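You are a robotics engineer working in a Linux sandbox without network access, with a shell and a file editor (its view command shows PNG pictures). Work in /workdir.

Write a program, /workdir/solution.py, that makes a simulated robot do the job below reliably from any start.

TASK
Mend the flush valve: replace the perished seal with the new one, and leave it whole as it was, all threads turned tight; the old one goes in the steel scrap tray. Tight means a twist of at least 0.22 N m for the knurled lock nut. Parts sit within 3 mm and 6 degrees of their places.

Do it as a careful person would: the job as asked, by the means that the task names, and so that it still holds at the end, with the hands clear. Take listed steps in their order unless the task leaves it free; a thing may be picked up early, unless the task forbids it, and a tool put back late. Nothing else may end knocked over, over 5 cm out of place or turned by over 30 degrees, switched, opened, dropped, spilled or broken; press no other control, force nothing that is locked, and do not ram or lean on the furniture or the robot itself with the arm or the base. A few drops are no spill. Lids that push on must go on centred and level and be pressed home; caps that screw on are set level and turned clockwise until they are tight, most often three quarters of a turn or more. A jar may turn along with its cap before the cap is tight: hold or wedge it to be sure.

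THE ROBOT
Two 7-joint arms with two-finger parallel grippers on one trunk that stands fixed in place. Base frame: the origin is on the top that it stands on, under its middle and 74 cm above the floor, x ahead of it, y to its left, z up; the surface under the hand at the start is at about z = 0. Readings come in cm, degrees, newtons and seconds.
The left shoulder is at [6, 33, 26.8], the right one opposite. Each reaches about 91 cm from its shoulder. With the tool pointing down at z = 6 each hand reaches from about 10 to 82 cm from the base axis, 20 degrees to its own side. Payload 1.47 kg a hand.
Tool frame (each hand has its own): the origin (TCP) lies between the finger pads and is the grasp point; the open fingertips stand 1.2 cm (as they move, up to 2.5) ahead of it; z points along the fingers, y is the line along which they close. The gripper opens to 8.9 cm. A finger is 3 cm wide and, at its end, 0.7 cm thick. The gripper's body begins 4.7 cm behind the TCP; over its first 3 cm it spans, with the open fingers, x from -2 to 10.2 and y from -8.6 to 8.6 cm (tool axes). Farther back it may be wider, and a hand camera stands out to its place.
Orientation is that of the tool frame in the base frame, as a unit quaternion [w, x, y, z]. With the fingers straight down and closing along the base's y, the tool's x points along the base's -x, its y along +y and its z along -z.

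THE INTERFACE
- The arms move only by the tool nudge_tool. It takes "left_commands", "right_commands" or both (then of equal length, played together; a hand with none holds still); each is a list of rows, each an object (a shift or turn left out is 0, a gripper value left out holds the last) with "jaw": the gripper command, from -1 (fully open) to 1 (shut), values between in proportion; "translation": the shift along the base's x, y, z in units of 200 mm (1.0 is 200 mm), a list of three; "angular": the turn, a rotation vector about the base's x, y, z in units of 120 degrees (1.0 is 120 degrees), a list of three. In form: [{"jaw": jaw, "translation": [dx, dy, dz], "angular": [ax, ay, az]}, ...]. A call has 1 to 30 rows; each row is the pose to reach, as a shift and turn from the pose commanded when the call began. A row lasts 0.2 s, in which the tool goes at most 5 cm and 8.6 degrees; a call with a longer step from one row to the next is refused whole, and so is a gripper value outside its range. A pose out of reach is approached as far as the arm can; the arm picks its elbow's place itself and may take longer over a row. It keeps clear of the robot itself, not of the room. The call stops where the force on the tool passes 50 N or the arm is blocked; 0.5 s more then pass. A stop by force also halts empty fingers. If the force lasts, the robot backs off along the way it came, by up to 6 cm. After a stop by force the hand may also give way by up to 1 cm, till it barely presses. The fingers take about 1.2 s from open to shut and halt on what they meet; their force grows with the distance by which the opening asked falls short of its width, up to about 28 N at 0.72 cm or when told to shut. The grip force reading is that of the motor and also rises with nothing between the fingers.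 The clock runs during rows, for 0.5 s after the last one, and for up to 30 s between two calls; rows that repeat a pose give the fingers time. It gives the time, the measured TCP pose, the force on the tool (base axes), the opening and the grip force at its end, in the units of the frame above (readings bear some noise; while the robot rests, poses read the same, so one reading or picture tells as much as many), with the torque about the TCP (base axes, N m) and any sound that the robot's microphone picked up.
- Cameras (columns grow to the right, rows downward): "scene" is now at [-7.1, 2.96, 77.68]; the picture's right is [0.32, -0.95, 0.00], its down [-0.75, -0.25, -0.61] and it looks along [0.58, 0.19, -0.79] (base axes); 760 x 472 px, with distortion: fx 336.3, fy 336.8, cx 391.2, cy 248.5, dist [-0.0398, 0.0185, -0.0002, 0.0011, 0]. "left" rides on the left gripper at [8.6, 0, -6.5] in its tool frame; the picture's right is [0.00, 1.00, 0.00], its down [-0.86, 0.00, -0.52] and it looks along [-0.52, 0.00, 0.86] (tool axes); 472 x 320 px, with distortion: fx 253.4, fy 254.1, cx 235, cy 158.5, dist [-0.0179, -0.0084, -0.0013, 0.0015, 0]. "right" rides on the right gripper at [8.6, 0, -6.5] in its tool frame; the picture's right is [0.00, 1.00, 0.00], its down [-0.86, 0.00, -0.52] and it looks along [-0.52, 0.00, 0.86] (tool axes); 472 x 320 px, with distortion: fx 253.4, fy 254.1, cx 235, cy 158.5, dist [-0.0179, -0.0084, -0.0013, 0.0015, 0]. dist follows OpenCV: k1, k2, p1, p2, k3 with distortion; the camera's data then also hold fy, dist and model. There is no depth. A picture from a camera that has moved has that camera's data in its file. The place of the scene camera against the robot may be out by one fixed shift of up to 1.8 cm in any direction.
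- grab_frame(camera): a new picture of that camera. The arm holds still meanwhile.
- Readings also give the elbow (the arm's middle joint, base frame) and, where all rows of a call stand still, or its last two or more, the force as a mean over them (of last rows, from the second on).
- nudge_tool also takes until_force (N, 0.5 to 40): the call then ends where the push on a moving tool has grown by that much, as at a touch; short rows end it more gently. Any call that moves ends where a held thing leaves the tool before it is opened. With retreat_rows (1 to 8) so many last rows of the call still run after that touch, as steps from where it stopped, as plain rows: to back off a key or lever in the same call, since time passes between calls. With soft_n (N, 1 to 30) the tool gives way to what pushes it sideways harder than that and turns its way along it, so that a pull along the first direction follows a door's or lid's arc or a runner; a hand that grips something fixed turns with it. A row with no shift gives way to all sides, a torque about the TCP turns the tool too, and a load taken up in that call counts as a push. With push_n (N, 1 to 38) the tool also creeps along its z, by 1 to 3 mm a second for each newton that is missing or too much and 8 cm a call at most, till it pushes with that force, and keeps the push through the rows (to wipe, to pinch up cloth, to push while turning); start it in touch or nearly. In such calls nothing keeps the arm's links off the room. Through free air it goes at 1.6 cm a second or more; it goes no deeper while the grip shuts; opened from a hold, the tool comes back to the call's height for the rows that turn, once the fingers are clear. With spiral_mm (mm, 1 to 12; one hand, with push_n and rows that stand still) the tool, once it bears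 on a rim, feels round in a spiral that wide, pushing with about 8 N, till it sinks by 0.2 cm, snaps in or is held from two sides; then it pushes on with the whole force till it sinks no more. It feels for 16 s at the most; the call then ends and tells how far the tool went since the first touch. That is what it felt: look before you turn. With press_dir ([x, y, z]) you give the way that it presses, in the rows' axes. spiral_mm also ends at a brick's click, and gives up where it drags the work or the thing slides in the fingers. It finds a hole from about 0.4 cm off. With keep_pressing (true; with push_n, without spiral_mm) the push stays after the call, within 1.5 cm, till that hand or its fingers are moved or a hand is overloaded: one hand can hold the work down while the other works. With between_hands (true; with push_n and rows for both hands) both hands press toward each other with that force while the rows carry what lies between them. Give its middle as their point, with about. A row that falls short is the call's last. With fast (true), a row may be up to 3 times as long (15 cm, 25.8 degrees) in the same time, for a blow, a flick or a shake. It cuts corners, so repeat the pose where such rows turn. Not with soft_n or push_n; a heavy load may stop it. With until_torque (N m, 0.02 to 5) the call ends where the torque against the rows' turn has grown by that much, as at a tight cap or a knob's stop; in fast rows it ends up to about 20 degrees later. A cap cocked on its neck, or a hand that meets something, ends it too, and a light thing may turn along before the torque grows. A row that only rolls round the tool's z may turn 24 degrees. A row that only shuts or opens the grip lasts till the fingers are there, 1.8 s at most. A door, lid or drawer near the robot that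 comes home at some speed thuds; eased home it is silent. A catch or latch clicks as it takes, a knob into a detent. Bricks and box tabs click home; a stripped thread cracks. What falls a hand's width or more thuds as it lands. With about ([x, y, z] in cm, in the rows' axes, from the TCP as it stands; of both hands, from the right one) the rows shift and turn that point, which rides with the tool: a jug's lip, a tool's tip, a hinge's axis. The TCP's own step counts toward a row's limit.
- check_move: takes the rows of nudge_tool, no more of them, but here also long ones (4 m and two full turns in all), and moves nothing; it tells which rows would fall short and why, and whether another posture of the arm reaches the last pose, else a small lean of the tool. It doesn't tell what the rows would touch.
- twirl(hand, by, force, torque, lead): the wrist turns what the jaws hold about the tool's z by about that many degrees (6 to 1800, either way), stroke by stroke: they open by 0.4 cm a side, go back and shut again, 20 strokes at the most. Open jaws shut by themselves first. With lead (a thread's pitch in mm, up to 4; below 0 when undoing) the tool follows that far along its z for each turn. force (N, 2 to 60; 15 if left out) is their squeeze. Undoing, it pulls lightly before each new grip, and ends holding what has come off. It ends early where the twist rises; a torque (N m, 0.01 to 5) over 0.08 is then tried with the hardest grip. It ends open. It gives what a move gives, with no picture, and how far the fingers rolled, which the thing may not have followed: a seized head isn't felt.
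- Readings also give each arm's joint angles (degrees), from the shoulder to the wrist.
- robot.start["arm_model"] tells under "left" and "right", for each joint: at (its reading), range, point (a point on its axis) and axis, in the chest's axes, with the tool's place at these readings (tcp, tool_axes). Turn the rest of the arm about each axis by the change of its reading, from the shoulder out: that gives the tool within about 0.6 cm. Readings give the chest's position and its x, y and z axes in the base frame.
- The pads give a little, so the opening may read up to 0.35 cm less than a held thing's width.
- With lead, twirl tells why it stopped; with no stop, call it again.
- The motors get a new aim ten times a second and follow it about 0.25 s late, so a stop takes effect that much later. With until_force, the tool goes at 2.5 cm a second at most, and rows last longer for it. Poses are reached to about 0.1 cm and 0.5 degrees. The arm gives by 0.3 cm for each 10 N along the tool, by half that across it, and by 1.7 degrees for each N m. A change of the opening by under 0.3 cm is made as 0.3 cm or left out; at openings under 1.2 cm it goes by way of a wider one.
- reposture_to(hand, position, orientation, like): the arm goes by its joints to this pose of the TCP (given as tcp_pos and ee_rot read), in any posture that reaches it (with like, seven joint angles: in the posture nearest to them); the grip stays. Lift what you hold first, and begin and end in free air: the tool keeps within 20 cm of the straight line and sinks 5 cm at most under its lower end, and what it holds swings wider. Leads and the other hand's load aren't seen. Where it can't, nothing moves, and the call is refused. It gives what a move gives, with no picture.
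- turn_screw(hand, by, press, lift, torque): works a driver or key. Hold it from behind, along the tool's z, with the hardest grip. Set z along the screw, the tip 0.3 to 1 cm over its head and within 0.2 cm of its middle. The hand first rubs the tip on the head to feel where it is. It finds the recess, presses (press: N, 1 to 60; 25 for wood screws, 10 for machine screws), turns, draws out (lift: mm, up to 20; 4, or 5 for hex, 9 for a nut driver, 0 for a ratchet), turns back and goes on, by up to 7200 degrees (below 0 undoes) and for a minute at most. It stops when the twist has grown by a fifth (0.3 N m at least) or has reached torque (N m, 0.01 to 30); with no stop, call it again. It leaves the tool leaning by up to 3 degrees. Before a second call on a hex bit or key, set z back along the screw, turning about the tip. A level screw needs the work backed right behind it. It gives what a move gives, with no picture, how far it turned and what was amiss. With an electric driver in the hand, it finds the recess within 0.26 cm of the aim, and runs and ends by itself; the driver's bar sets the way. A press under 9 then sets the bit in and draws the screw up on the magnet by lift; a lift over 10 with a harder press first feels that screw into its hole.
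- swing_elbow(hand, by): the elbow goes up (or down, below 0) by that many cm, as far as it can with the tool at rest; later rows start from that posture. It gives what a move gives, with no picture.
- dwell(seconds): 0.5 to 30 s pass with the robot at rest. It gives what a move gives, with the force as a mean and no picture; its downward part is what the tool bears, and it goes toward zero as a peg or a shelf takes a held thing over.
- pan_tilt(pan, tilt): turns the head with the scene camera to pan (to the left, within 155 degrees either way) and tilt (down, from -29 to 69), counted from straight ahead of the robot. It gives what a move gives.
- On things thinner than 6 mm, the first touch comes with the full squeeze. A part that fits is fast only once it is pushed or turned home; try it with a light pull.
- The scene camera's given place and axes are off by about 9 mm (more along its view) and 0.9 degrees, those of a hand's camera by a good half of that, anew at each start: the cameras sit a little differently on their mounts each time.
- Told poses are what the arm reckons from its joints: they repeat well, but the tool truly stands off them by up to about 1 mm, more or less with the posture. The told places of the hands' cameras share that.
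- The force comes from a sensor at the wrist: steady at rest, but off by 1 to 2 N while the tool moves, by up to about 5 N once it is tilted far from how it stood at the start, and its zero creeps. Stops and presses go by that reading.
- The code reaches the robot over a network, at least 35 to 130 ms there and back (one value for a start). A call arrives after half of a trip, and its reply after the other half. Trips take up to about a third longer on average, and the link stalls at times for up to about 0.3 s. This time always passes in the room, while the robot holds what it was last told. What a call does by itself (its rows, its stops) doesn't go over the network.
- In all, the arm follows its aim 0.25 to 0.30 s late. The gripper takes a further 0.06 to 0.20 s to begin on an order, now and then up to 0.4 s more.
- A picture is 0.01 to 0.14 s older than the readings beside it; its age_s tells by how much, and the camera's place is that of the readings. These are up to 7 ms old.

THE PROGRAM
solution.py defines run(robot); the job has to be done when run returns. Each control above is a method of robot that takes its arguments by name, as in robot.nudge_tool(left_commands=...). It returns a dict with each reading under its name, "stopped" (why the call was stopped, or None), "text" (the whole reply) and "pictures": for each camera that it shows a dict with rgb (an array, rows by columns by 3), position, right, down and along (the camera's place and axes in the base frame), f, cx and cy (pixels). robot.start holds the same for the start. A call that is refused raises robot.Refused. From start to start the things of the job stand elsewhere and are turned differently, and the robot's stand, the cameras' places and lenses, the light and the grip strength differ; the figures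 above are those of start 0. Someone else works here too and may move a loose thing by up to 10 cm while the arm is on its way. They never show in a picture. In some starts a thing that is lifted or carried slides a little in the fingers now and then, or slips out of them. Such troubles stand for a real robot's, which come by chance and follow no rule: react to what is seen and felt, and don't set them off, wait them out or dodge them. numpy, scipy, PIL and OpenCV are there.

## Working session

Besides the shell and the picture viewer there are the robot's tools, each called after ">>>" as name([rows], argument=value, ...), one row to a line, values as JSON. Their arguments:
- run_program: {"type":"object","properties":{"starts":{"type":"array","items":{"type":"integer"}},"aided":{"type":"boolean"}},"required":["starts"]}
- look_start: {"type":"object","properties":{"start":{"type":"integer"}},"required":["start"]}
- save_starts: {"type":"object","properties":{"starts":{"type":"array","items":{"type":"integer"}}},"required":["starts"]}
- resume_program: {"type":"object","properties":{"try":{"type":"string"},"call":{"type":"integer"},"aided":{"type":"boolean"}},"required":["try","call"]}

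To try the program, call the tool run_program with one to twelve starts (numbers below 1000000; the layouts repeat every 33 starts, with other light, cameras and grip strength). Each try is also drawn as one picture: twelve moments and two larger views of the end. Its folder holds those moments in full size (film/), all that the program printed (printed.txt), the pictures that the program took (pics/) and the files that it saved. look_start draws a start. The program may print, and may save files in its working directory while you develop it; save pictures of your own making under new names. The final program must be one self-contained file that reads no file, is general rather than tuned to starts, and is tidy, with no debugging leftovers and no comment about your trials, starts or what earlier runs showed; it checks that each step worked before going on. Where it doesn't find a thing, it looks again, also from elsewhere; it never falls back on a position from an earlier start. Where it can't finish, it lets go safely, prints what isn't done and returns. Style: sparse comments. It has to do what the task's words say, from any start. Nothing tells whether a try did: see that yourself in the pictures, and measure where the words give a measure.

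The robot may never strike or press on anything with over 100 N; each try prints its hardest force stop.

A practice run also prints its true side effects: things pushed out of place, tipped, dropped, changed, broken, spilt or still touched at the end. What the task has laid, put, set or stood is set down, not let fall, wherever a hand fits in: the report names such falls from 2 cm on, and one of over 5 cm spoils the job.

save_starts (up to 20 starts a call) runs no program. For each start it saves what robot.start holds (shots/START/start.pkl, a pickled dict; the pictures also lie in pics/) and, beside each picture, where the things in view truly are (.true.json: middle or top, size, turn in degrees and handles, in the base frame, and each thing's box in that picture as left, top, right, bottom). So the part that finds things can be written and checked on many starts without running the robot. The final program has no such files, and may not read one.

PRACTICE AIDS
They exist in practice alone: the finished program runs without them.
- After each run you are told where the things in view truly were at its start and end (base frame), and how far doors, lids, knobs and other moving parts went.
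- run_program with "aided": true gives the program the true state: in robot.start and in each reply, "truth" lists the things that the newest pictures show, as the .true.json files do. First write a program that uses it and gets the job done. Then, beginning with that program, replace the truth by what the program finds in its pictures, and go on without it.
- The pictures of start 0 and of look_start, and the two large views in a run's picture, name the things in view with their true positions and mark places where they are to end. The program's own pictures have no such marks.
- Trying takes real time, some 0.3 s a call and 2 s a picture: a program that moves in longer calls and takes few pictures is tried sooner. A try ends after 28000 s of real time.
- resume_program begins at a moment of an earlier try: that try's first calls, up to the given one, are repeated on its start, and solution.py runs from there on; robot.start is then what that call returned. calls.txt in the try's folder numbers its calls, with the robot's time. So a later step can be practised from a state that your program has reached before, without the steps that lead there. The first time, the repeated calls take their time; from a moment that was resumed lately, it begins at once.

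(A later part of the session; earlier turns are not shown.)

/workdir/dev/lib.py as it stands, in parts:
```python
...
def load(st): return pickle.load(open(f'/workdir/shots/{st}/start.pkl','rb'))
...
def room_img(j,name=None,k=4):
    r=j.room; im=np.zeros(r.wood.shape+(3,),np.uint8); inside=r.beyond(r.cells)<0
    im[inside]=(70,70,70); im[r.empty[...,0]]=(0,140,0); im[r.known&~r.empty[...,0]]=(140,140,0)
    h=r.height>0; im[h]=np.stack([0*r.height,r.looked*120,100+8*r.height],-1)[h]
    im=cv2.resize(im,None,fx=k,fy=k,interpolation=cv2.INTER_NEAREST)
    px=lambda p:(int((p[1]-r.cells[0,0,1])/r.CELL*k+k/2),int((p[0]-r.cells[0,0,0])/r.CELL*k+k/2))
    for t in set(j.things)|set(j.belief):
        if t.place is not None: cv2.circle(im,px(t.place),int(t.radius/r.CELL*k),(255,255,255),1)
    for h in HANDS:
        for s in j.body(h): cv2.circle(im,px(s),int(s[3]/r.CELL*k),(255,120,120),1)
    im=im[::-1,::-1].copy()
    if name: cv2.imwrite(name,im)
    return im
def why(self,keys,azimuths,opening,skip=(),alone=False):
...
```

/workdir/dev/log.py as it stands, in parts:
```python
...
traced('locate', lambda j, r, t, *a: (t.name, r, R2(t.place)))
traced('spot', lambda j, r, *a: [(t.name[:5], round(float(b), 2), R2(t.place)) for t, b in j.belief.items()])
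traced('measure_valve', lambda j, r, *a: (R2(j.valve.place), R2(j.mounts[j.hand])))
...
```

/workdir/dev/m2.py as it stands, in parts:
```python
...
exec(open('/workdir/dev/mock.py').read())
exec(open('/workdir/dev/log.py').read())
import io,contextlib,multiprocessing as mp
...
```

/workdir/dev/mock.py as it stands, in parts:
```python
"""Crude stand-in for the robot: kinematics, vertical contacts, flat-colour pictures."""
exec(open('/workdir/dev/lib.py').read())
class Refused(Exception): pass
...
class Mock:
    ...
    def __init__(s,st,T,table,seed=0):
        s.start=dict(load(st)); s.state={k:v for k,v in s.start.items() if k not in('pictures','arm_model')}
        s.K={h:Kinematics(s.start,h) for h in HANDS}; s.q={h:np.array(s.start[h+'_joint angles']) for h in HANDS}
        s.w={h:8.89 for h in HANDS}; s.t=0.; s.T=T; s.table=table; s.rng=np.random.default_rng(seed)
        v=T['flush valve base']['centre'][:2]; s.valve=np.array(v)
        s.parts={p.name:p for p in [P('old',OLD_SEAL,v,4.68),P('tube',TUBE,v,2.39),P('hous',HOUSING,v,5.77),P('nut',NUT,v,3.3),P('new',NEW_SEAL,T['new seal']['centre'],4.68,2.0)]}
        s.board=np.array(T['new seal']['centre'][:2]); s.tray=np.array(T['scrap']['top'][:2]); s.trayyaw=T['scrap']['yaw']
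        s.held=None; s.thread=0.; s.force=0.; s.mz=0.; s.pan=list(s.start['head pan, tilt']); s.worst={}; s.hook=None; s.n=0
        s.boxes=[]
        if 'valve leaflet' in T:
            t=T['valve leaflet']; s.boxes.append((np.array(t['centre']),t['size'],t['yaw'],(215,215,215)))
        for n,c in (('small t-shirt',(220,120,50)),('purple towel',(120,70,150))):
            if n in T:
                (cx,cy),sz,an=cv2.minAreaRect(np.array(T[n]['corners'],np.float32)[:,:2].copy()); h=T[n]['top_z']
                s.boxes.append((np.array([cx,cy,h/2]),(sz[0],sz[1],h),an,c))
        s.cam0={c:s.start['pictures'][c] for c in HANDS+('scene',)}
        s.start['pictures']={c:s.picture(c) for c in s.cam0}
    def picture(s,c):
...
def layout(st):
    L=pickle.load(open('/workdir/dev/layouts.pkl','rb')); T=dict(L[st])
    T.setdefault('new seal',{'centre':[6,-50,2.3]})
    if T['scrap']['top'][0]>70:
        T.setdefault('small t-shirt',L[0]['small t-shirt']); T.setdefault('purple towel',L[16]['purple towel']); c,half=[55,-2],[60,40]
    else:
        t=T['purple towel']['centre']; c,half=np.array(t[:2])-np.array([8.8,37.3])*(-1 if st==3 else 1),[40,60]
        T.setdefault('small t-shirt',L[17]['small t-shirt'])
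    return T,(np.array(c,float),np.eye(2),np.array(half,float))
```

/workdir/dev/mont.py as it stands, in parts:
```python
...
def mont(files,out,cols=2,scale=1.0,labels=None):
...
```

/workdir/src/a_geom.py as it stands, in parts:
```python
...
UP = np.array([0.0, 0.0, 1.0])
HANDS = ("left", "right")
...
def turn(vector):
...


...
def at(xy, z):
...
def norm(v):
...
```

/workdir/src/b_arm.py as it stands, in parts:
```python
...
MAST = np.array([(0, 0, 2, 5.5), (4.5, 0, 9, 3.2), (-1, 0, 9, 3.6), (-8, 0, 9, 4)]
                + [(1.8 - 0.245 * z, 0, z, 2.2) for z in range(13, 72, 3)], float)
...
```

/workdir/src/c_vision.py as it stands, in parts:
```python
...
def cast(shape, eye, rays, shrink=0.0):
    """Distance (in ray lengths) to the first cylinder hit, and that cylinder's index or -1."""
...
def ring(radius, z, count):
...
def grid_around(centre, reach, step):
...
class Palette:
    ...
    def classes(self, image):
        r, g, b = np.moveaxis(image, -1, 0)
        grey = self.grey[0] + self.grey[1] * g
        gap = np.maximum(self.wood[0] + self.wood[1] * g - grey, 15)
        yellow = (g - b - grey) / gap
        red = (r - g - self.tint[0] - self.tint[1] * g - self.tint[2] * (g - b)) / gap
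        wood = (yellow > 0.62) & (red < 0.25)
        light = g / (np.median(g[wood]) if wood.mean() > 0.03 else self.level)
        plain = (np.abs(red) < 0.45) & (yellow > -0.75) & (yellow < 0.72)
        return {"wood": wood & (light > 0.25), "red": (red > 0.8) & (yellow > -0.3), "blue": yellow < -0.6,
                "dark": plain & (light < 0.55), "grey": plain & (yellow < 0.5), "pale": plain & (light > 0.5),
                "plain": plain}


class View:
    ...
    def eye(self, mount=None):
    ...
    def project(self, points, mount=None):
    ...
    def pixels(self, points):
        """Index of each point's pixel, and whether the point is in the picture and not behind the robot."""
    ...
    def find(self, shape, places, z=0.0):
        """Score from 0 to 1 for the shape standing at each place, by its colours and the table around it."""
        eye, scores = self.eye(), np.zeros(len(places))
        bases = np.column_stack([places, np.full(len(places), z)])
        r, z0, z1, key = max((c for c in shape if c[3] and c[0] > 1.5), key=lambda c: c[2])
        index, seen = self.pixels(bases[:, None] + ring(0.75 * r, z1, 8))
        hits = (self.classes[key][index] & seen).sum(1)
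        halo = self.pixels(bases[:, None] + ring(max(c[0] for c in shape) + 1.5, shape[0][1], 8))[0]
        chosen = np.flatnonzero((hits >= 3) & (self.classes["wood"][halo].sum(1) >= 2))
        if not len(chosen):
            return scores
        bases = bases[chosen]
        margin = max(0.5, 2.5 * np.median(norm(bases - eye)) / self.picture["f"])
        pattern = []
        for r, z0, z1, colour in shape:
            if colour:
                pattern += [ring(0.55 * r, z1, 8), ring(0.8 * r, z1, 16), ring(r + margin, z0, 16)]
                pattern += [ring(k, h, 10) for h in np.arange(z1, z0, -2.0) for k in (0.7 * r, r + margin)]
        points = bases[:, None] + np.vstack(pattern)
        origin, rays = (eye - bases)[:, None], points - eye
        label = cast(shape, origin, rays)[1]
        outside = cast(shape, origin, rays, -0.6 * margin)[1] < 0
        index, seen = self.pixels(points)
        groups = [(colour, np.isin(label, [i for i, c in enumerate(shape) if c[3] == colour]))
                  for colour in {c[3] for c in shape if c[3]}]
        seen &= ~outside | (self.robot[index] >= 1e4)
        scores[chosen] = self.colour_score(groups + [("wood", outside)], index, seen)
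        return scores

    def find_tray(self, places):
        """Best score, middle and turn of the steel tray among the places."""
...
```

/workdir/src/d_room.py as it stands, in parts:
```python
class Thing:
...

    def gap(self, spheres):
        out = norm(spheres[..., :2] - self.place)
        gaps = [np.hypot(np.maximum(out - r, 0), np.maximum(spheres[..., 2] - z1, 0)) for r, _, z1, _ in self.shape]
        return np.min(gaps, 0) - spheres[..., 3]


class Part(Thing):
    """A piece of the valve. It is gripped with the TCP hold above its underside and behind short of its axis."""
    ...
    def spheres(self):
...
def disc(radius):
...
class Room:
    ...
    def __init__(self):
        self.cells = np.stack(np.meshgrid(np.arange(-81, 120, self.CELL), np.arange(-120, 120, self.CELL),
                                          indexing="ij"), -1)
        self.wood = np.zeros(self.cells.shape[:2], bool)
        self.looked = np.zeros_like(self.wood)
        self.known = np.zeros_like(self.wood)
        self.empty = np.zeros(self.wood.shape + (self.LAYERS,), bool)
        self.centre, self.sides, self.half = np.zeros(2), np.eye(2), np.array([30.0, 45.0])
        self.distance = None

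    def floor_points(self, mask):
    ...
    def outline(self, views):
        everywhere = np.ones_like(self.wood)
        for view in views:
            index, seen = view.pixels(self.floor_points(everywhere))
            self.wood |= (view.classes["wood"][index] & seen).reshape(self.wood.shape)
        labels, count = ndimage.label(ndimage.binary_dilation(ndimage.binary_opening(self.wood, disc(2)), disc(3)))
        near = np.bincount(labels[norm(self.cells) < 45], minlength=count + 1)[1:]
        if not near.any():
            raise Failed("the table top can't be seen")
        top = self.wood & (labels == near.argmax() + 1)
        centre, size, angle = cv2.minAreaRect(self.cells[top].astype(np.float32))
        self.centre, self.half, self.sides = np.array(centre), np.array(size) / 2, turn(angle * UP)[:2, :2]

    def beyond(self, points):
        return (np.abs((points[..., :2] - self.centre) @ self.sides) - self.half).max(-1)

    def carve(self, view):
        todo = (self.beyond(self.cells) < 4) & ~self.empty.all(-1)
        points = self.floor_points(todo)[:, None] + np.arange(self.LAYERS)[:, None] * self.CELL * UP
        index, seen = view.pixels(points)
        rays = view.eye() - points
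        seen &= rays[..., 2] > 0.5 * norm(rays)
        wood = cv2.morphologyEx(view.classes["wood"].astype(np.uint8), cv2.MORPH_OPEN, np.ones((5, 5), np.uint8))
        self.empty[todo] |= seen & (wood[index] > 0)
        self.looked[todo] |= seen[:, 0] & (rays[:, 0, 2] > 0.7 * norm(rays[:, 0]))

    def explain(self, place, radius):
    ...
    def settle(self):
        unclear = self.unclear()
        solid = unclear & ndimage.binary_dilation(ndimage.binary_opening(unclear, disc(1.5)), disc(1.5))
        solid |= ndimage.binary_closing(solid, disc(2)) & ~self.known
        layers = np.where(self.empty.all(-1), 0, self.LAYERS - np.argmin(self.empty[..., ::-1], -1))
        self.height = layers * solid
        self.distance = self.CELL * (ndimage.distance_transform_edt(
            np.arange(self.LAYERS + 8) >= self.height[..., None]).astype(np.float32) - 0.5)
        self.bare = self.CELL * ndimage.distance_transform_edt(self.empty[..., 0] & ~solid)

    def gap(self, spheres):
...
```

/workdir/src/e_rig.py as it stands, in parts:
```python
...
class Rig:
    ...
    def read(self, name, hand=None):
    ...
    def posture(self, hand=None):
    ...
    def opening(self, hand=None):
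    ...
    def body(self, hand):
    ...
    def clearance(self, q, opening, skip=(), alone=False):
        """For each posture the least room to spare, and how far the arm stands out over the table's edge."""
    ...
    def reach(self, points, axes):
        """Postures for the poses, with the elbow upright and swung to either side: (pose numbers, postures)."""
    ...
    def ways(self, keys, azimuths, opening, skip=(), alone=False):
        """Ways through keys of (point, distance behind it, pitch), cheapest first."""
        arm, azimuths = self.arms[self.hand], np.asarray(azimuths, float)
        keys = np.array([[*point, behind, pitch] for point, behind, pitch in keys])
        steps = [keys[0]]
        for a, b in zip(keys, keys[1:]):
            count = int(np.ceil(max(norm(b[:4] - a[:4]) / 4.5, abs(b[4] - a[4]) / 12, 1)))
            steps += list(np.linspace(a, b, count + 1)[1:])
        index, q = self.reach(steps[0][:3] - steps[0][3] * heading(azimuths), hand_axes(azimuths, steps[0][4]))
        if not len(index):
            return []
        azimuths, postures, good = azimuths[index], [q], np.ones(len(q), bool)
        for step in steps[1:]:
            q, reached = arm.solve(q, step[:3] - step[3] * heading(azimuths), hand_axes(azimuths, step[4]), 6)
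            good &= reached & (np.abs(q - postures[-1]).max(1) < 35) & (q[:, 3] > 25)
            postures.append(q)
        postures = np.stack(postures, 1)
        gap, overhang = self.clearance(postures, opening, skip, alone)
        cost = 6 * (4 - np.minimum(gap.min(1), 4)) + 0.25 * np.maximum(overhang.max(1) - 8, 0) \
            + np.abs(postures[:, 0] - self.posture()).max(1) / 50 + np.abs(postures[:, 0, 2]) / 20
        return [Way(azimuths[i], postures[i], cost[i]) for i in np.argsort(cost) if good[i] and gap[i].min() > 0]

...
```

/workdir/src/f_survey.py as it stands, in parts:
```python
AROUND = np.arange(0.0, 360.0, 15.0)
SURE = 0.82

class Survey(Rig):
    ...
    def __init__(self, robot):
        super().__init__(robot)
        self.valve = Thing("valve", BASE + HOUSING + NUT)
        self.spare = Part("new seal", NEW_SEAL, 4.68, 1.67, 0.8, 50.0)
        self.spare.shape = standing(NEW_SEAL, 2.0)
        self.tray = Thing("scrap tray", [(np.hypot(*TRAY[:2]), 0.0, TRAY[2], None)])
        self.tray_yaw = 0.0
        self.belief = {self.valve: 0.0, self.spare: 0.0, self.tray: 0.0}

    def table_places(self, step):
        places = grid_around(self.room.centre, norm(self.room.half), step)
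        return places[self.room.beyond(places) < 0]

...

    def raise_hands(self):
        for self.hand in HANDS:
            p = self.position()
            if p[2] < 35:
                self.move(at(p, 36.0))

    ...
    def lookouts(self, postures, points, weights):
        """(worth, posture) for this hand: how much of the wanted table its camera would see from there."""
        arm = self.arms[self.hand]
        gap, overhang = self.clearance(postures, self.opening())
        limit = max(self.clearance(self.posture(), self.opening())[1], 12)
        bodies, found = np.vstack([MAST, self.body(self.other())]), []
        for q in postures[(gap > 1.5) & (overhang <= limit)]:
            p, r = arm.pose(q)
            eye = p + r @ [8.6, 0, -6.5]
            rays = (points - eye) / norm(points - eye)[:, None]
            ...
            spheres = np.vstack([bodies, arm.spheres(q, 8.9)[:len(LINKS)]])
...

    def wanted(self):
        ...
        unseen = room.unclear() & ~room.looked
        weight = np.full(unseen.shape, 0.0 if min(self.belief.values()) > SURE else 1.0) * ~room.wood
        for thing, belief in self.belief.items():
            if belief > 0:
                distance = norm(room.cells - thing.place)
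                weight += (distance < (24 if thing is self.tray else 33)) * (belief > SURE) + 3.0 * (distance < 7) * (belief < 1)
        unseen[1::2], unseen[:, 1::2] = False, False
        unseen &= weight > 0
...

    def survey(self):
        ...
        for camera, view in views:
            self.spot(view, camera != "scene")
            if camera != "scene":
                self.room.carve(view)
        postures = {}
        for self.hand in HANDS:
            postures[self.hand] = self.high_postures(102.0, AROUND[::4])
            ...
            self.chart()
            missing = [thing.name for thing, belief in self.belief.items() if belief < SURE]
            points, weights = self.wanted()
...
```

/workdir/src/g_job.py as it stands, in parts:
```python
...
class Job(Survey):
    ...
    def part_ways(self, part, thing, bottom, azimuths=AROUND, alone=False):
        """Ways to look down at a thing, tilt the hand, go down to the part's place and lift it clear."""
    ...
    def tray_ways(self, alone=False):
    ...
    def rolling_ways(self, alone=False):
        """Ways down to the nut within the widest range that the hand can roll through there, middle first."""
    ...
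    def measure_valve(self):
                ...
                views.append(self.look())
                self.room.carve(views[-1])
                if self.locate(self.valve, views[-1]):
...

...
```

View /tmp/a.png

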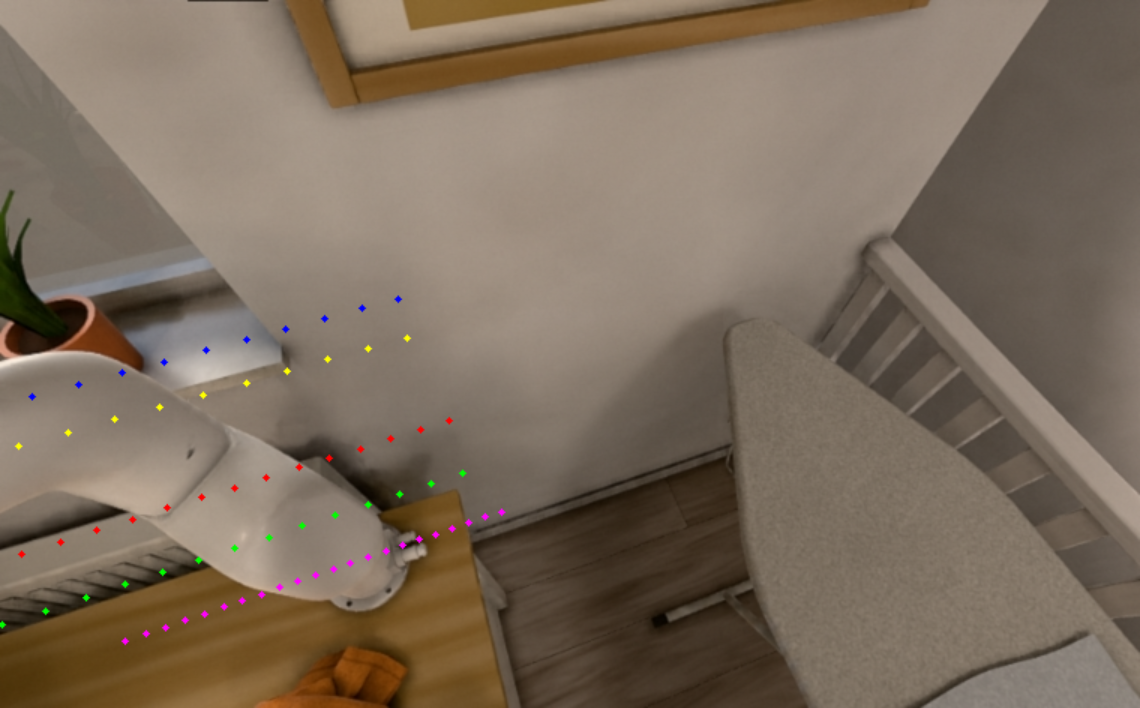

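```bash
cd /workdir; python3 - <<'E'
s=open('src/d_room.py').read()
s=s.replace('''        everywhere = np.ones_like(self.wood)
        for view in views:
            index, seen = view.pixels(self.floor_points(everywhere))
            self.wood |= (view.classes["wood"][index] & seen).reshape(self.wood.shape)
''','''        everywhere, covered = np.ones_like(self.wood), np.zeros_like(self.wood)
        for view in views:
            index, seen = view.pixels(self.floor_points(everywhere))
            self.wood |= (view.classes["wood"][index] & seen).reshape(self.wood.shape)
            covered |= seen.reshape(self.wood.shape)
''')
s=s.replace('''turn(angle * UP)[:2, :2]

''','''turn(angle * UP)[:2, :2]
        # A wall may stand close behind the long side where the bulky things are kept.
        across = self.sides[:, self.half.argmin()]
        clutter = self.cells[covered & ~self.wood & (self.beyond(self.cells) < -3)]
        self.back = across * np.sign(((clutter - self.centre) @ across).sum())

''')
s=s.replace('''        self.distance = None
''','''        self.back, self.height, self.distance, self.bare = np.zeros(2), None, None, None
''')
s=s.replace('''        self.height = layers * solid
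''','''        self.height = layers * (solid | (self.beyond(self.cells) > 12))
''')
s=s.replace('''    def gap(self, spheres):
        index = (spheres[..., :3] - at(self.cells[0, 0], self.CELL / 2)) / self.CELL
        above = self.CELL * np.maximum(index[..., 2] - self.distance.shape[2] + 1, 0)
        return ndimage.map_coordinates(self.distance, np.moveaxis(index, -1, 0), order=1, mode="nearest") \\
            + above - spheres[..., 3]
''','''    def gap(self, spheres):
        index = (spheres[..., :3] - at(self.cells[0, 0], self.CELL / 2)) / self.CELL
        above = self.CELL * np.maximum(index[..., 2] - self.distance.shape[2] + 1, 0)
        things = ndimage.map_coordinates(self.distance, np.moveaxis(index, -1, 0), order=1, mode="nearest") + above
        wall = self.half.min() + 11 - (spheres[..., :2] - self.centre) @ self.back
        return np.minimum(things, wall) - spheres[..., 3]
''')
s=s.replace("todo = (self.beyond(self.cells) < 4)","todo = (self.beyond(self.cells) < 4)")
open('src/d_room.py','w').write(s)
s=open('src/f_survey.py').read()
s=s.replace('''        limit = max(self.clearance(self.posture(), self.opening())[1], 12)
''','''        limit = max(self.clearance(self.posture(), self.opening())[1], 16)
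''')
open('src/f_survey.py','w').write(s)
s=open('src/e_rig.py').read()
s=s.replace('''        index, q = self.reach(steps[0]''','''        if not len(azimuths):
            return []
        index, q = self.reach(steps[0]''')
open('src/e_rig.py','w').write(s)
E
cat > /tmp/d.py <<'E'
exec(open('/workdir/dev/mock.py').read())
ims=[]
for st in (4,7,17,18,19,27):
    m=Mock(st,*layout(st)); j=Job(m); j.survey(); self=j
    self.board.place = self.spare.place
    self.things = [self.valve, self.spare, self.board, self.tray]
    ims.append(room_img(j,k=3)[20:340,60:420])
    for self.hand in HANDS:
        ways = [self.rolling_ways(True),self.part_ways(self.old, self.valve, self.old.seat, alone=True),
                    self.part_ways(self.spare, self.spare, self.spare.bottom, alone=True),
                    self.tray_ways(True),
                    self.part_ways(self.housing, self.valve, self.housing.seat, alone=True)]
        print(st,self.hand,[len(w) for w in ways],j.room.back)
cv2.imwrite('/tmp/room.png',np.vstack([np.hstack(ims[:3]),np.hstack(ims[3:])]))
E
python3 /tmp/d.py
```

```text
4 left [10, 24, 0, 20, 56] [ 1. -0.]
4 right [21, 22, 0, 23, 1] [ 1. -0.]
7 left [2, 6, 0, 15, 3] [1. 0.]
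7 right [11, 14, 28, 14, 0] [1. 0.]
17 left [20, 13, 0, 12, 62] [ 1. -0.]
17 right [13, 5, 0, 15, 62] [ 1. -0.]
18 left [2, 6, 0, 9, 18] [ 1. -0.]
18 right [20, 12, 0, 9, 0] [ 1. -0.]
19 left [0, 11, 0, 28, 0] [ 1. -0.]
19 right [0, 15, 0, 24, 0] [ 1. -0.]
27 left [0, 11, 16, 20, 0] [ 1. -0.]
27 right [0, 9, 22, 2, 0] [ 1. -0.]
```

View /tmp/room.png

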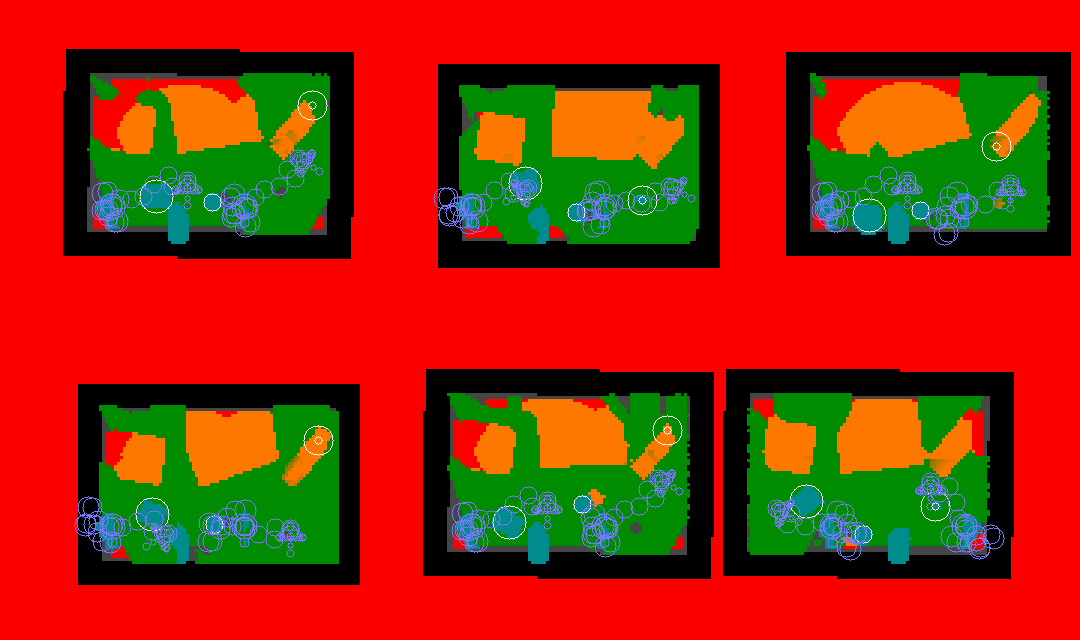

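```bash
cd /workdir; cat >> dev/lib.py <<'E'
def replay_views(folder,upto=999):
    "yields (call number, camera, View, truth dict) for a logged run"
    s,rec=pickle.load(open(folder+'/replay.pkl','rb'))
    class R: start=s
    j=Job(R); T={}
    for n,r in enumerate([s]+[r[2] for r in rec[:upto]]):
        if not isinstance(r,dict): continue
        j.state.update(r)
        for t in r.get('truth') or []: T[t['name']]=t
        for c,p in (r.get('pictures') or {}).items(): yield n,c,j.view(c,p),dict(T),j
def paint(v):
    o=np.zeros_like(v.picture['rgb'])
    for k,c in (('plain',(90,90,90)),('pale',(200,255,255)),('dark',(60,0,60)),('wood',(0,150,0)),('blue',(255,0,0)),('red',(0,0,255))): o[v.classes[k]]=c
    o[v.robot<1e4]=(o[v.robot<1e4]*0.6+np.array([90,60,0])).astype(np.uint8)
    return o
def crop(v,point,half=30,k=4,both=True):
    u=v.project(np.array(point,float)); f=lambda im:cv2.resize(cv2.getRectSubPix(np.ascontiguousarray(im),(2*half,2*half),(float(round(u[0])),float(round(u[1])))),None,fx=k,fy=k,interpolation=cv2.INTER_NEAREST)
    return np.vstack([f(v.picture['rgb'][:,:,::-1]),f(paint(v))]) if both else f(v.picture['rgb'][:,:,::-1])
E
cat > /tmp/d.py <<'E'
exec(open('/workdir/dev/lib.py').read())
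L=pickle.load(open('dev/layouts.pkl','rb')); ims=[];labs=[]
for f in sorted(glob.glob('runs/02[12]_*')):
    st=int(f.split('start')[1]); p=np.array(L[st]['new seal']['centre']); out=[]
    for n,c,v,T,j in replay_views(f,19):
        places=grid_around([30,0],75,.5); sc=v.find(j.spare.shape,places); near=norm(places-p[:2])<4.5
        vis=v.pixels(p[None])[1][0]
        out.append(f"{c[0]}{sc[near].max() if vis else -1:.2f}/{sc[norm(places-p[:2])>7].max():.2f}")
        if vis and c!='scene' and .5<sc[near].max()<.9: ims.append(crop(v,p,30,2)); labs.append(f'{st} {sc[near].max():.2f}')
    print(st,*out)
mont(ims[:20],'/tmp/a.png',10,1,labs)
E
python3 /tmp/d.py
```

```text
0 s0.91/0.59 r-1.00/0.00 l0.87/0.00 s1.02/0.00 s1.02/0.57 s-1.00/0.56 l0.96/0.55 l1.02/0.00 l1.01/0.00 l-1.00/0.00 l0.99/0.50
1 s0.89/0.00 r-1.00/0.00 l-1.00/0.00 s-1.00/0.00 s0.96/0.00 s-1.00/0.00 r0.86/0.00 l0.96/0.00 r0.83/0.00 r0.92/0.00 l1.02/0.00
17 s-1.00/0.48 r-1.00/0.54 l-1.00/0.00 s0.99/0.00 s-1.00/0.65 s-1.00/0.00 l-1.00/0.32 r1.02/0.56 r0.99/0.50 l-1.00/0.00 l-1.00/0.00
27 s0.99/0.64 r-1.00/0.00 l-1.00/0.00 s-1.00/0.00 s1.02/0.60 s-1.00/0.00 r0.89/0.00 r-1.00/0.53 l-1.00/0.00 r0.93/0.00 l-1.00/0.00
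10 s0.92/0.56 r-1.00/0.00 l-1.00/0.00 s0.82/0.00 s1.00/0.00 s-1.00/0.00 r0.95/0.72 l-1.00/0.00
11 s1.02/0.42 r-1.00/0.00 l-1.00/0.00 s1.02/0.00 s0.94/0.16 s-1.00/0.00 l0.96/0.67 r-1.00/0.00 l-1.00/0.76
12 s0.96/0.59 r-1.00/0.00 l-1.00/0.00 s1.00/0.00 s0.96/0.59 s-1.00/0.67 r0.99/0.54 r-1.00/0.00
13 s-1.00/0.00 r1.02/0.00 l-1.00/0.00 s0.99/0.00 s-1.00/0.00 s-1.00/0.00 r1.02/0.00 l-1.00/0.00 r1.02/0.00 l-1.00/0.00
2 s1.02/0.56 r-1.00/0.00 l-1.00/0.00 s-1.00/0.00 s1.02/0.47 s-1.00/0.00 r1.02/0.58 r0.96/0.55 l0.99/0.80
3 s-1.00/0.47 r-1.00/0.00 l-1.00/0.00 s-1.00/0.41 s-1.00/0.00 s-1.00/0.00 r-1.00/0.00 l0.90/0.00 l0.94/0.49 r-1.00/0.00
4 s-1.00/0.61 r-1.00/0.58 l-1.00/0.00 s-1.00/0.00 s-1.00/0.73 s-1.00/0.00 l-1.00/0.72 r1.02/0.61 r0.96/0.81 l-1.00/0.59 l-1.00/0.00
5 s0.97/0.57 r-1.00/0.00 l-1.00/0.00 s0.96/0.00 s0.99/0.45 s-1.00/0.00 r1.02/0.59 r0.92/0.66
6 s0.93/0.60 r-1.00/0.00 l-1.00/0.00 s-1.00/0.00 s0.99/0.34 s-1.00/0.00 r0.89/0.63 r-1.00/0.39 l0.87/0.00
7 s-1.00/0.00 r-1.00/0.57 l-1.00/0.00 s0.90/0.59 s-1.00/0.73 s-1.00/0.00 r1.02/0.55 l-1.00/0.27 r0.93/0.00 l-1.00/0.00
8 s0.93/0.00 r-1.00/0.00 l-1.00/0.00 s1.02/0.00 s1.02/0.00 s-1.00/0.00 r0.89/0.51 l0.98/0.00
9 s1.02/0.00 r-1.00/0.00 l-1.00/0.00 s0.93/0.40 s0.96/0.00 s-1.00/0.00 r0.92/0.37 r1.02/0.04
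```

View /tmp/a.png

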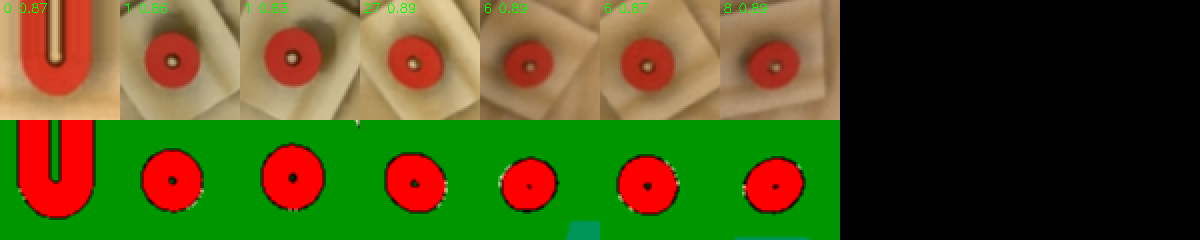

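```bash
cd /workdir; python3 - <<'E'
s=open('src/c_vision.py').read()
s=s.replace("margin = max(0.5, 2.5 * np.median","margin = max(0.8, 3.5 * np.median")
s=s.replace("ring(r + margin, z0, 16)]","ring(r + margin, z0, 16), ring(r + 2.0, z0, 16)]")
open('src/c_vision.py','w').write(s)
E
cat > dev/v5.py <<'E'
exec(open('/workdir/dev/lib.py').read())
L=pickle.load(open('dev/layouts.pkl','rb')); R={k:([],[]) for k in 'vst'}
for f in sorted(sum([glob.glob(a) for a in sys.argv[1:]],[])):
    st=int(f.split('start')[1])%33
    for n,c,v,T,j in replay_views(f,19):
        places=grid_around([30,0],75,.5)
        for k,name,th in (('v','flush valve base',j.valve),('s','new seal',j.spare),('t','scrap',None)):
            t=L[st][name]; p=np.array(t.get('centre') or t['top']); vis=v.pixels(p+ring(4,0,8))[1].all()
            near=norm(places-p[:2])<4.5; far=norm(places-p[:2])>9
            if th: sc=v.find(th.shape,places); a,b,w=sc[near].max(),sc[far].max(),places[far][sc[far].argmax()]
            else: a=v.find_tray(places[near][::2])[0]; b,w,_=v.find_tray(places[far][::4])
            if vis: R[k][0].append((round(float(a),2),f[5:],n,c))
            R[k][1].append((round(float(b),2),f[5:],n,c,None if w is None else w.round().tolist()))
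for k in R:
    print(k,'true',np.percentile([r[0] for r in R[k][0]],[5,10,25,50]),sorted(R[k][0])[:5]); print('  false',sorted(R[k][1],key=lambda r:-r[0])[:6])
E
python3 dev/v5.py 'runs/02[12]_*'
```

```text
v true [0.91 0.96 0.98 0.99] [(0.0, '021_start0', 9, 'left'), (0.68, '022_start10', 10, 'right'), (0.86, '022_start6', 10, 'right'), (0.9, '022_start9', 11, 'right'), (0.93, '021_start0', 0, 'right')]
  false [(0.74, '021_start0', 0, 'scene', [92.0, -30.0]), (0.74, '022_start10', 6, 'scene', [54.0, -9.0]), (0.74, '022_start4', 19, 'left', [10.0, 14.0]), (0.74, '022_start9', 0, 'scene', [95.0, -30.0]), (0.72, '022_start6', 6, 'scene', [68.0, -6.0]), (0.71, '021_start27', 4, 'scene', [-14.0, 56.0])]
s true [1.   1.   1.02 1.02] [(0.87, '022_start9', 3, 'scene'), (0.96, '021_start1', 12, 'left'), (0.99, '021_start27', 16, 'right'), (1.0, '022_start10', 6, 'scene'), (1.0, '022_start13', 3, 'scene')]
  false [(0.82, '022_start2', 13, 'left', [24.0, -6.0]), (0.77, '022_start11', 14, 'left', [15.0, -4.0]), (0.76, '022_start4', 14, 'right', [51.0, -48.0]), (0.75, '022_start12', 6, 'scene', [20.0, -16.0]), (0.73, '022_start11', 10, 'left', [13.0, -5.0]), (0.73, '022_start7', 6, 'scene', [44.0, -63.0])]
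t true [0.9  0.98 1.02 1.04] [(0.85, '022_start10', 0, 'scene'), (0.86, '022_start10', 6, 'scene'), (0.88, '022_start5', 6, 'scene'), (0.93, '022_start3', 10, 'right'), (0.94, '022_start7', 6, 'scene')]
  false [(0.91, '022_start7', 16, 'left', [54.0, -1.0]), (0.83, '022_start13', 16, 'left', [6.0, -32.0]), (0.83, '022_start7', 14, 'right', [4.0, -35.0]), (0.82, '022_start3', 10, 'right', [6.0, -30.0]), (0.82, '022_start7', 12, 'left', [54.0, 1.0]), (0.8, '021_start27', 10, 'right', [1.0, 20.0])]
```

```bash
cd /workdir; cat > /tmp/d.py <<'E'
exec(open('/workdir/dev/lib.py').read())
ims=[]
for f,k,p in (('022_start7',16,(54,-1,2)),('022_start13',16,(6,-32,2)),('021_start27',10,(1,20,2)),('021_start0',9,(48,24.7,8)),('022_start10',10,(46,6.4,8)),('022_start3',10,(28,-15,2))):
    for n,c,v,T,j in replay_views('runs/'+f,k):
        if n==k: ims.append(crop(v,p,90,1))
mont(ims,'/tmp/a.png',6,1.2)
E
python3 /tmp/d.py
```

```text
(no output)
```

View /tmp/a.png

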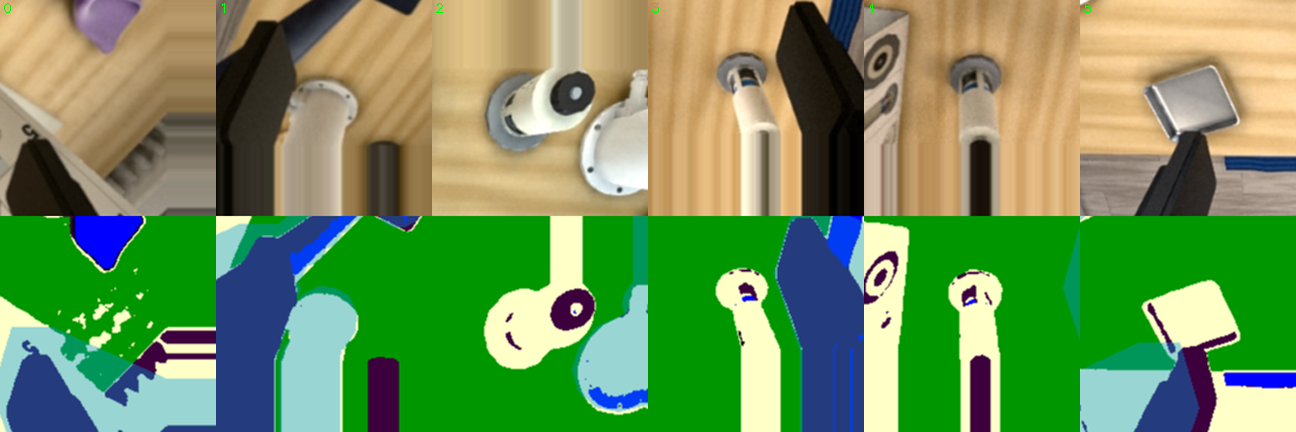

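```bash
cd /workdir; python3 - <<'E'
s=open('src/c_vision.py').read()
s=s.replace('''"pale": plain & (light > 0.5),
                "plain": plain}''','''"pale": plain & (light > 0.5),
                "plain": plain & ~wood}''')
open('src/c_vision.py','w').write(s)

s=open('src/d_room.py').read()
s=s.replace("def carve(self, view):","def carve(self, view, valve):")
s=s.replace('''        self.looked[todo] |= seen[:, 0] & (rays[:, 0, 2] > 0.7 * norm(rays[:, 0]))
''','''        seen, rays = seen[:, 0], rays[:, 0]
        if valve.place is not None:
            seen &= cast(valve.shape, view.eye() - at(valve.place, 0), -rays, -1.5)[1] < 0
        self.looked[todo] |= seen & (rays[:, 2] > 0.7 * norm(rays))
''')
s=s.replace('''        solid = unclear & ndimage.binary_dilation(ndimage.binary_opening(unclear, disc(1.5)), disc(1.5))
''','''        cores = ndimage.binary_opening(unclear & self.looked, disc(1.5)) | ndimage.binary_opening(unclear, disc(4))
        solid = unclear & ndimage.binary_dilation(cores, disc(2))
''')
s=s.replace("| self.empty.all(-1)","| self.empty.all(-1)")
open('src/d_room.py','w').write(s)

s=open('src/f_survey.py').read()
s=s.replace("SURE = 0.82","LIKELY, SURE = 0.8, 0.88")
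s=s.replace('''        self.belief = {self.valve: 0.0, self.spare: 0.0, self.tray: 0.0}
''','''        self.score = {self.valve: 0.0, self.spare: 0.0, self.tray: 0.0}
        self.seen_close = set()
''')
a=s.index("    def table_places"); b=s.index("    def raise_hands")
s=s[:a]+'''    def footings(self):
        return np.vstack([MAST[:4]] + [self.body(hand)[:2] for hand in HANDS])

    def places_for(self, thing, step):
        sure = self.score[thing] > 0.94
        places = grid_around(thing.place, 12, step) if sure else grid_around(self.room.centre, norm(self.room.half), step)
        taken = [(foot[:2], foot[3]) for foot in self.footings()]
        taken += [(t.place, t.radius) for t, score in self.score.items() if t is not thing and score > 0.94]
        free = self.room.beyond(places) < 0
        for place, radius in taken:
            free &= norm(places - place) > radius
        return places[free]

    def spot(self, view, close):
        """Notes the things that a picture shows; a hand camera places them better than the scene camera."""
        for thing, best in self.score.items():
            if best > 0.94 and (thing in self.seen_close or not close):
                continue
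            yaw = self.tray_yaw
            if thing is self.tray:
                score, place, yaw = view.find_tray(self.places_for(thing, 1.0))
            else:
                places = self.places_for(thing, 0.5)
                scores = view.find(thing.shape, places)
                score, place = scores.max(), places[scores.argmax()]
            if score < 0.5:
                continue
            same = best > 0 and norm(place - thing.place) < 8
            if same and score > LIKELY and close != (thing in self.seen_close):
                better = close
            else:
                better = score > best
            if better:
                thing.place, self.tray_yaw = place, yaw
                self.seen_close -= {thing}
                self.seen_close |= {thing} if close and score > LIKELY else set()
            if better or same:
                self.score[thing] = max(score, best)

    def chart(self):
        self.room.known[:] = False
        for foot in self.footings():
            self.room.explain(foot, foot[3] + 1.5)
        for thing in self.seen_close:
            self.room.explain(thing.place, thing.radius + 1.0)
        self.room.settle()

'''+s[b:]
s=s.replace('''        weight = np.full(unseen.shape, 0.0 if min(self.belief.values()) > SURE else 1.0) * ~room.wood
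        for thing, belief in self.belief.items():
            if belief > 0:
                distance = norm(room.cells - thing.place)
                weight += (distance < (24 if thing is self.tray else 33)) * (belief > SURE) + 3.0 * (distance < 7) * (belief < 1)
''','''        weight = float(min(self.score.values()) < SURE) * ~room.wood
        for thing, score in self.score.items():
            if score > 0:
                distance = norm(room.cells - thing.place)
                weight += (distance < (24 if thing is self.tray else 33)) * (score > LIKELY)
                weight += 3.0 * (distance < 7) * (thing not in self.seen_close)
''')
s=s.replace('''            self.spot(view, camera != "scene")
            if camera != "scene":
                self.room.carve(view)
''','''            self.spot(view, camera != "scene")
        for camera, view in views:
            if camera != "scene":
                self.room.carve(view, self.valve)
''')
s=s.replace("self.room.carve(view)\n","self.room.carve(view, self.valve)\n")
s=s.replace("for thing, belief in self.belief.items() if belief < SURE]","for thing, score in self.score.items() if score < LIKELY]")
open('src/f_survey.py','w').write(s)
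s=open('src/g_job.py').read()
s=s.replace("self.room.carve(views[-1])","self.room.carve(views[-1], self.valve)")
open('src/g_job.py','w').write(s)
s=open('dev/log.py').read()
s=s.replace("j.belief.items()","j.score.items()")
open('dev/log.py','w').write(s)
s=open('dev/lib.py').read()
s=s.replace("j.belief","j.score")
open('dev/lib.py','w').write(s)
E
python3 dev/v5.py 'runs/02[12]_*' | tail -2
cat > /tmp/d.py <<'E'
exec(open('/workdir/dev/mock.py').read())
ims=[]
for st in (4,7,17,18,19,27):
    m=Mock(st,*layout(st)); j=Job(m); j.survey(); self=j
    self.board.place = self.spare.place
    self.things = [self.valve, self.spare, self.board, self.tray]
    for self.hand in HANDS:
        ways = [self.rolling_ways(True),self.part_ways(self.old, self.valve, self.old.seat, alone=True),
                    self.part_ways(self.spare, self.spare, self.spare.bottom, alone=True),
                    self.tray_ways(True),
                    self.part_ways(self.housing, self.valve, self.housing.seat, alone=True)]
        print(st,self.hand,[len(w) for w in ways],self.spare.place)
    if st==18: why(self,[(at(self.valve.place,z),0,90) for z in (21.6,13.6,30.3)],AROUND[::3],7.8,[self.valve],True)
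E
python3 /tmp/d.py
```

```text
t true [0.9  0.96 1.01 1.04] [(0.85, '022_start10', 0, 'scene'), (0.86, '022_start10', 6, 'scene'), (0.88, '022_start5', 6, 'scene'), (0.92, '022_start3', 10, 'right'), (0.94, '022_start7', 6, 'scene')]
  false [(0.83, '022_start13', 16, 'left', [6.0, -32.0]), (0.82, '022_start3', 10, 'right', [5.0, -30.0]), (0.81, '022_start7', 14, 'right', [4.0, -35.0]), (0.8, '021_start27', 10, 'right', [-0.0, 20.0]), (0.79, '021_start1', 10, 'right', [17.0, 17.0]), (0.79, '022_start9', 0, 'right', [38.0, 16.0])]
4 left [10, 23, 0, 20, 53] [ 13.25 -52.5 ]
4 right [21, 21, 33, 23, 1] [ 13.25 -52.5 ]
7 left [0, 6, 0, 14, 0] [  9.   -52.75]
7 right [18, 21, 30, 12, 0] [  9.   -52.75]
17 left [20, 13, 0, 11, 62] [  6.75 -50.5 ]
17 right [13, 5, 37, 15, 62] [  6.75 -50.5 ]
18 left [3, 6, 0, 9, 20] [  0.5  -54.25]
18 right [20, 12, 39, 11, 0] [  0.5  -54.25]
0.0 True [ 84. -76.  -0. 167.  -0.  89. -96.] [ 84. -76.  -0. 166.  -0.  89. -96.] {'lim': -3.7, 'self': 0.7}
0.0 True [105. -78. -13. 166. -13.  91. -78.] [105. -78. -14. 166. -13.  92. -78.] {'lim': -3.1, 'self': 0.4}
0.0 True [  63.  -78.   13.  166.   13.   91. -113.] [  63.  -78.   14.  166.   13.   92. -114.] {'lim': -3.1, 'self': 1.1}
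45.0 True [  84.  -76.    0.  167.   -0.   89. -141.] [  84.  -76.   -0.  166.   -0.   89. -141.] {'lim': -3.7, 'self': 0.1}
45.0 True [ 105.  -78.  -13.  166.  -13.   91. -123.] [ 106.  -78.  -14.  166.  -13.   92. -123.] {'lim': -3.1, 'self': 1.5}
45.0 True [  64.  -78.   13.  166.   13.   91. -158.] [  63.  -78.   14.  166.   13.   92. -159.] {'lim': -3.1, 'self': -2.5}
90.0 True [ 84. -76.  -0. 167.  -0.  89. 174.] [ 84. -76.  -0. 166.  -0.  89. 174.] {'lim': -3.7, 'self': -2.5}
90.0 True [ 105.  -78.  -13.  166.  -13.   91. -168.] [ 106.  -78.  -14.  166.  -13.   92. -168.] {'lim': -3.1, 'self': -2.8}
90.0 True [ 64. -78.  13. 166.  13.  91. 157.] [ 63. -78.  14. 166.  13.  92. 156.] {'lim': -3.1, 'self': -2.2}
135.0 True [ 84. -76.   0. 167.  -0.  89. 129.] [ 84. -76.  -0. 166.  -0.  89. 129.] {'lim': -3.7}
135.0 True [105. -78. -13. 166. -13.  91. 147.] [106. -78. -14. 166. -13.  92. 147.] {'lim': -3.1}
135.0 True [ 64. -78.  13. 166.  13.  91. 112.] [ 63. -78.  14. 166.  13.  92. 111.] {'lim': -3.1, 'self': 0.3}
180.0 True [ 84. -76.   0. 167.  -0.  89.  84.] [ 84. -76.  -0. 166.  -0.  89.  84.] {'lim': -3.7, 'self': 0.7}
180.0 True [105. -78. -13. 166. -13.  91. 102.] [106. -78. -14. 166. -13.  92. 102.] {'lim': -3.1, 'self': 0.4}
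180.0 True [ 64. -78.  13. 166.  13.  91.  67.] [ 63. -78.  14. 166.  13.  92.  66.] {'lim': -3.1, 'self': 1.1}
225.0 True [ 84. -76.   0. 167.  -0.  89.  39.] [ 84. -76.  -0. 166.  -0.  89.  39.] {'lim': -3.7}
225.0 True [105. -78. -13. 166. -13.  91.  57.] [106. -78. -14. 166. -13.  92.  57.] {'lim': -3.1}
225.0 True [ 64. -78.  13. 166.  13.  91.  22.] [ 63. -78.  14. 166.  13.  92.  21.] {'lim': -3.1, 'self': 1.5}
270.0 True [ 84. -76.  -0. 167.  -0.  89.  -6.] [ 84. -76.  -0. 166.  -0.  89.  -6.] {'lim': -3.7, 'self': 1.7}
270.0 True [105. -78. -13. 166. -13.  91.  12.] [106. -78. -14. 166. -13.  92.  12.] {'lim': -3.1, 'self': 1.4}
270.0 True [ 64. -78.  13. 166.  13.  91. -23.] [ 63. -78.  14. 166.  13.  92. -24.] {'lim': -3.1}
315.0 True [ 84. -76.  -0. 167.  -0.  89. -51.] [ 84. -76.  -0. 166.  -0.  89. -51.] {'lim': -3.7}
315.0 True [105. -78. -13. 166. -13.  91. -33.] [105. -78. -14. 166. -13.  92. -33.] {'lim': -3.1}
315.0 True [ 64. -78.  13. 166.  13.  91. -68.] [ 63. -78.  14. 166.  13.  92. -69.] {'lim': -3.1, 'self': 0.3}
19 left [13, 16, 0, 28, 47] [  5.75 -50.  ]
19 right [20, 22, 35, 23, 2] [  5.75 -50.  ]
27 left [21, 14, 16, 20, 2] [ 15.75 -18.5 ]
27 right [10, 12, 22, 2, 47] [ 15.75 -18.5 ]
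```

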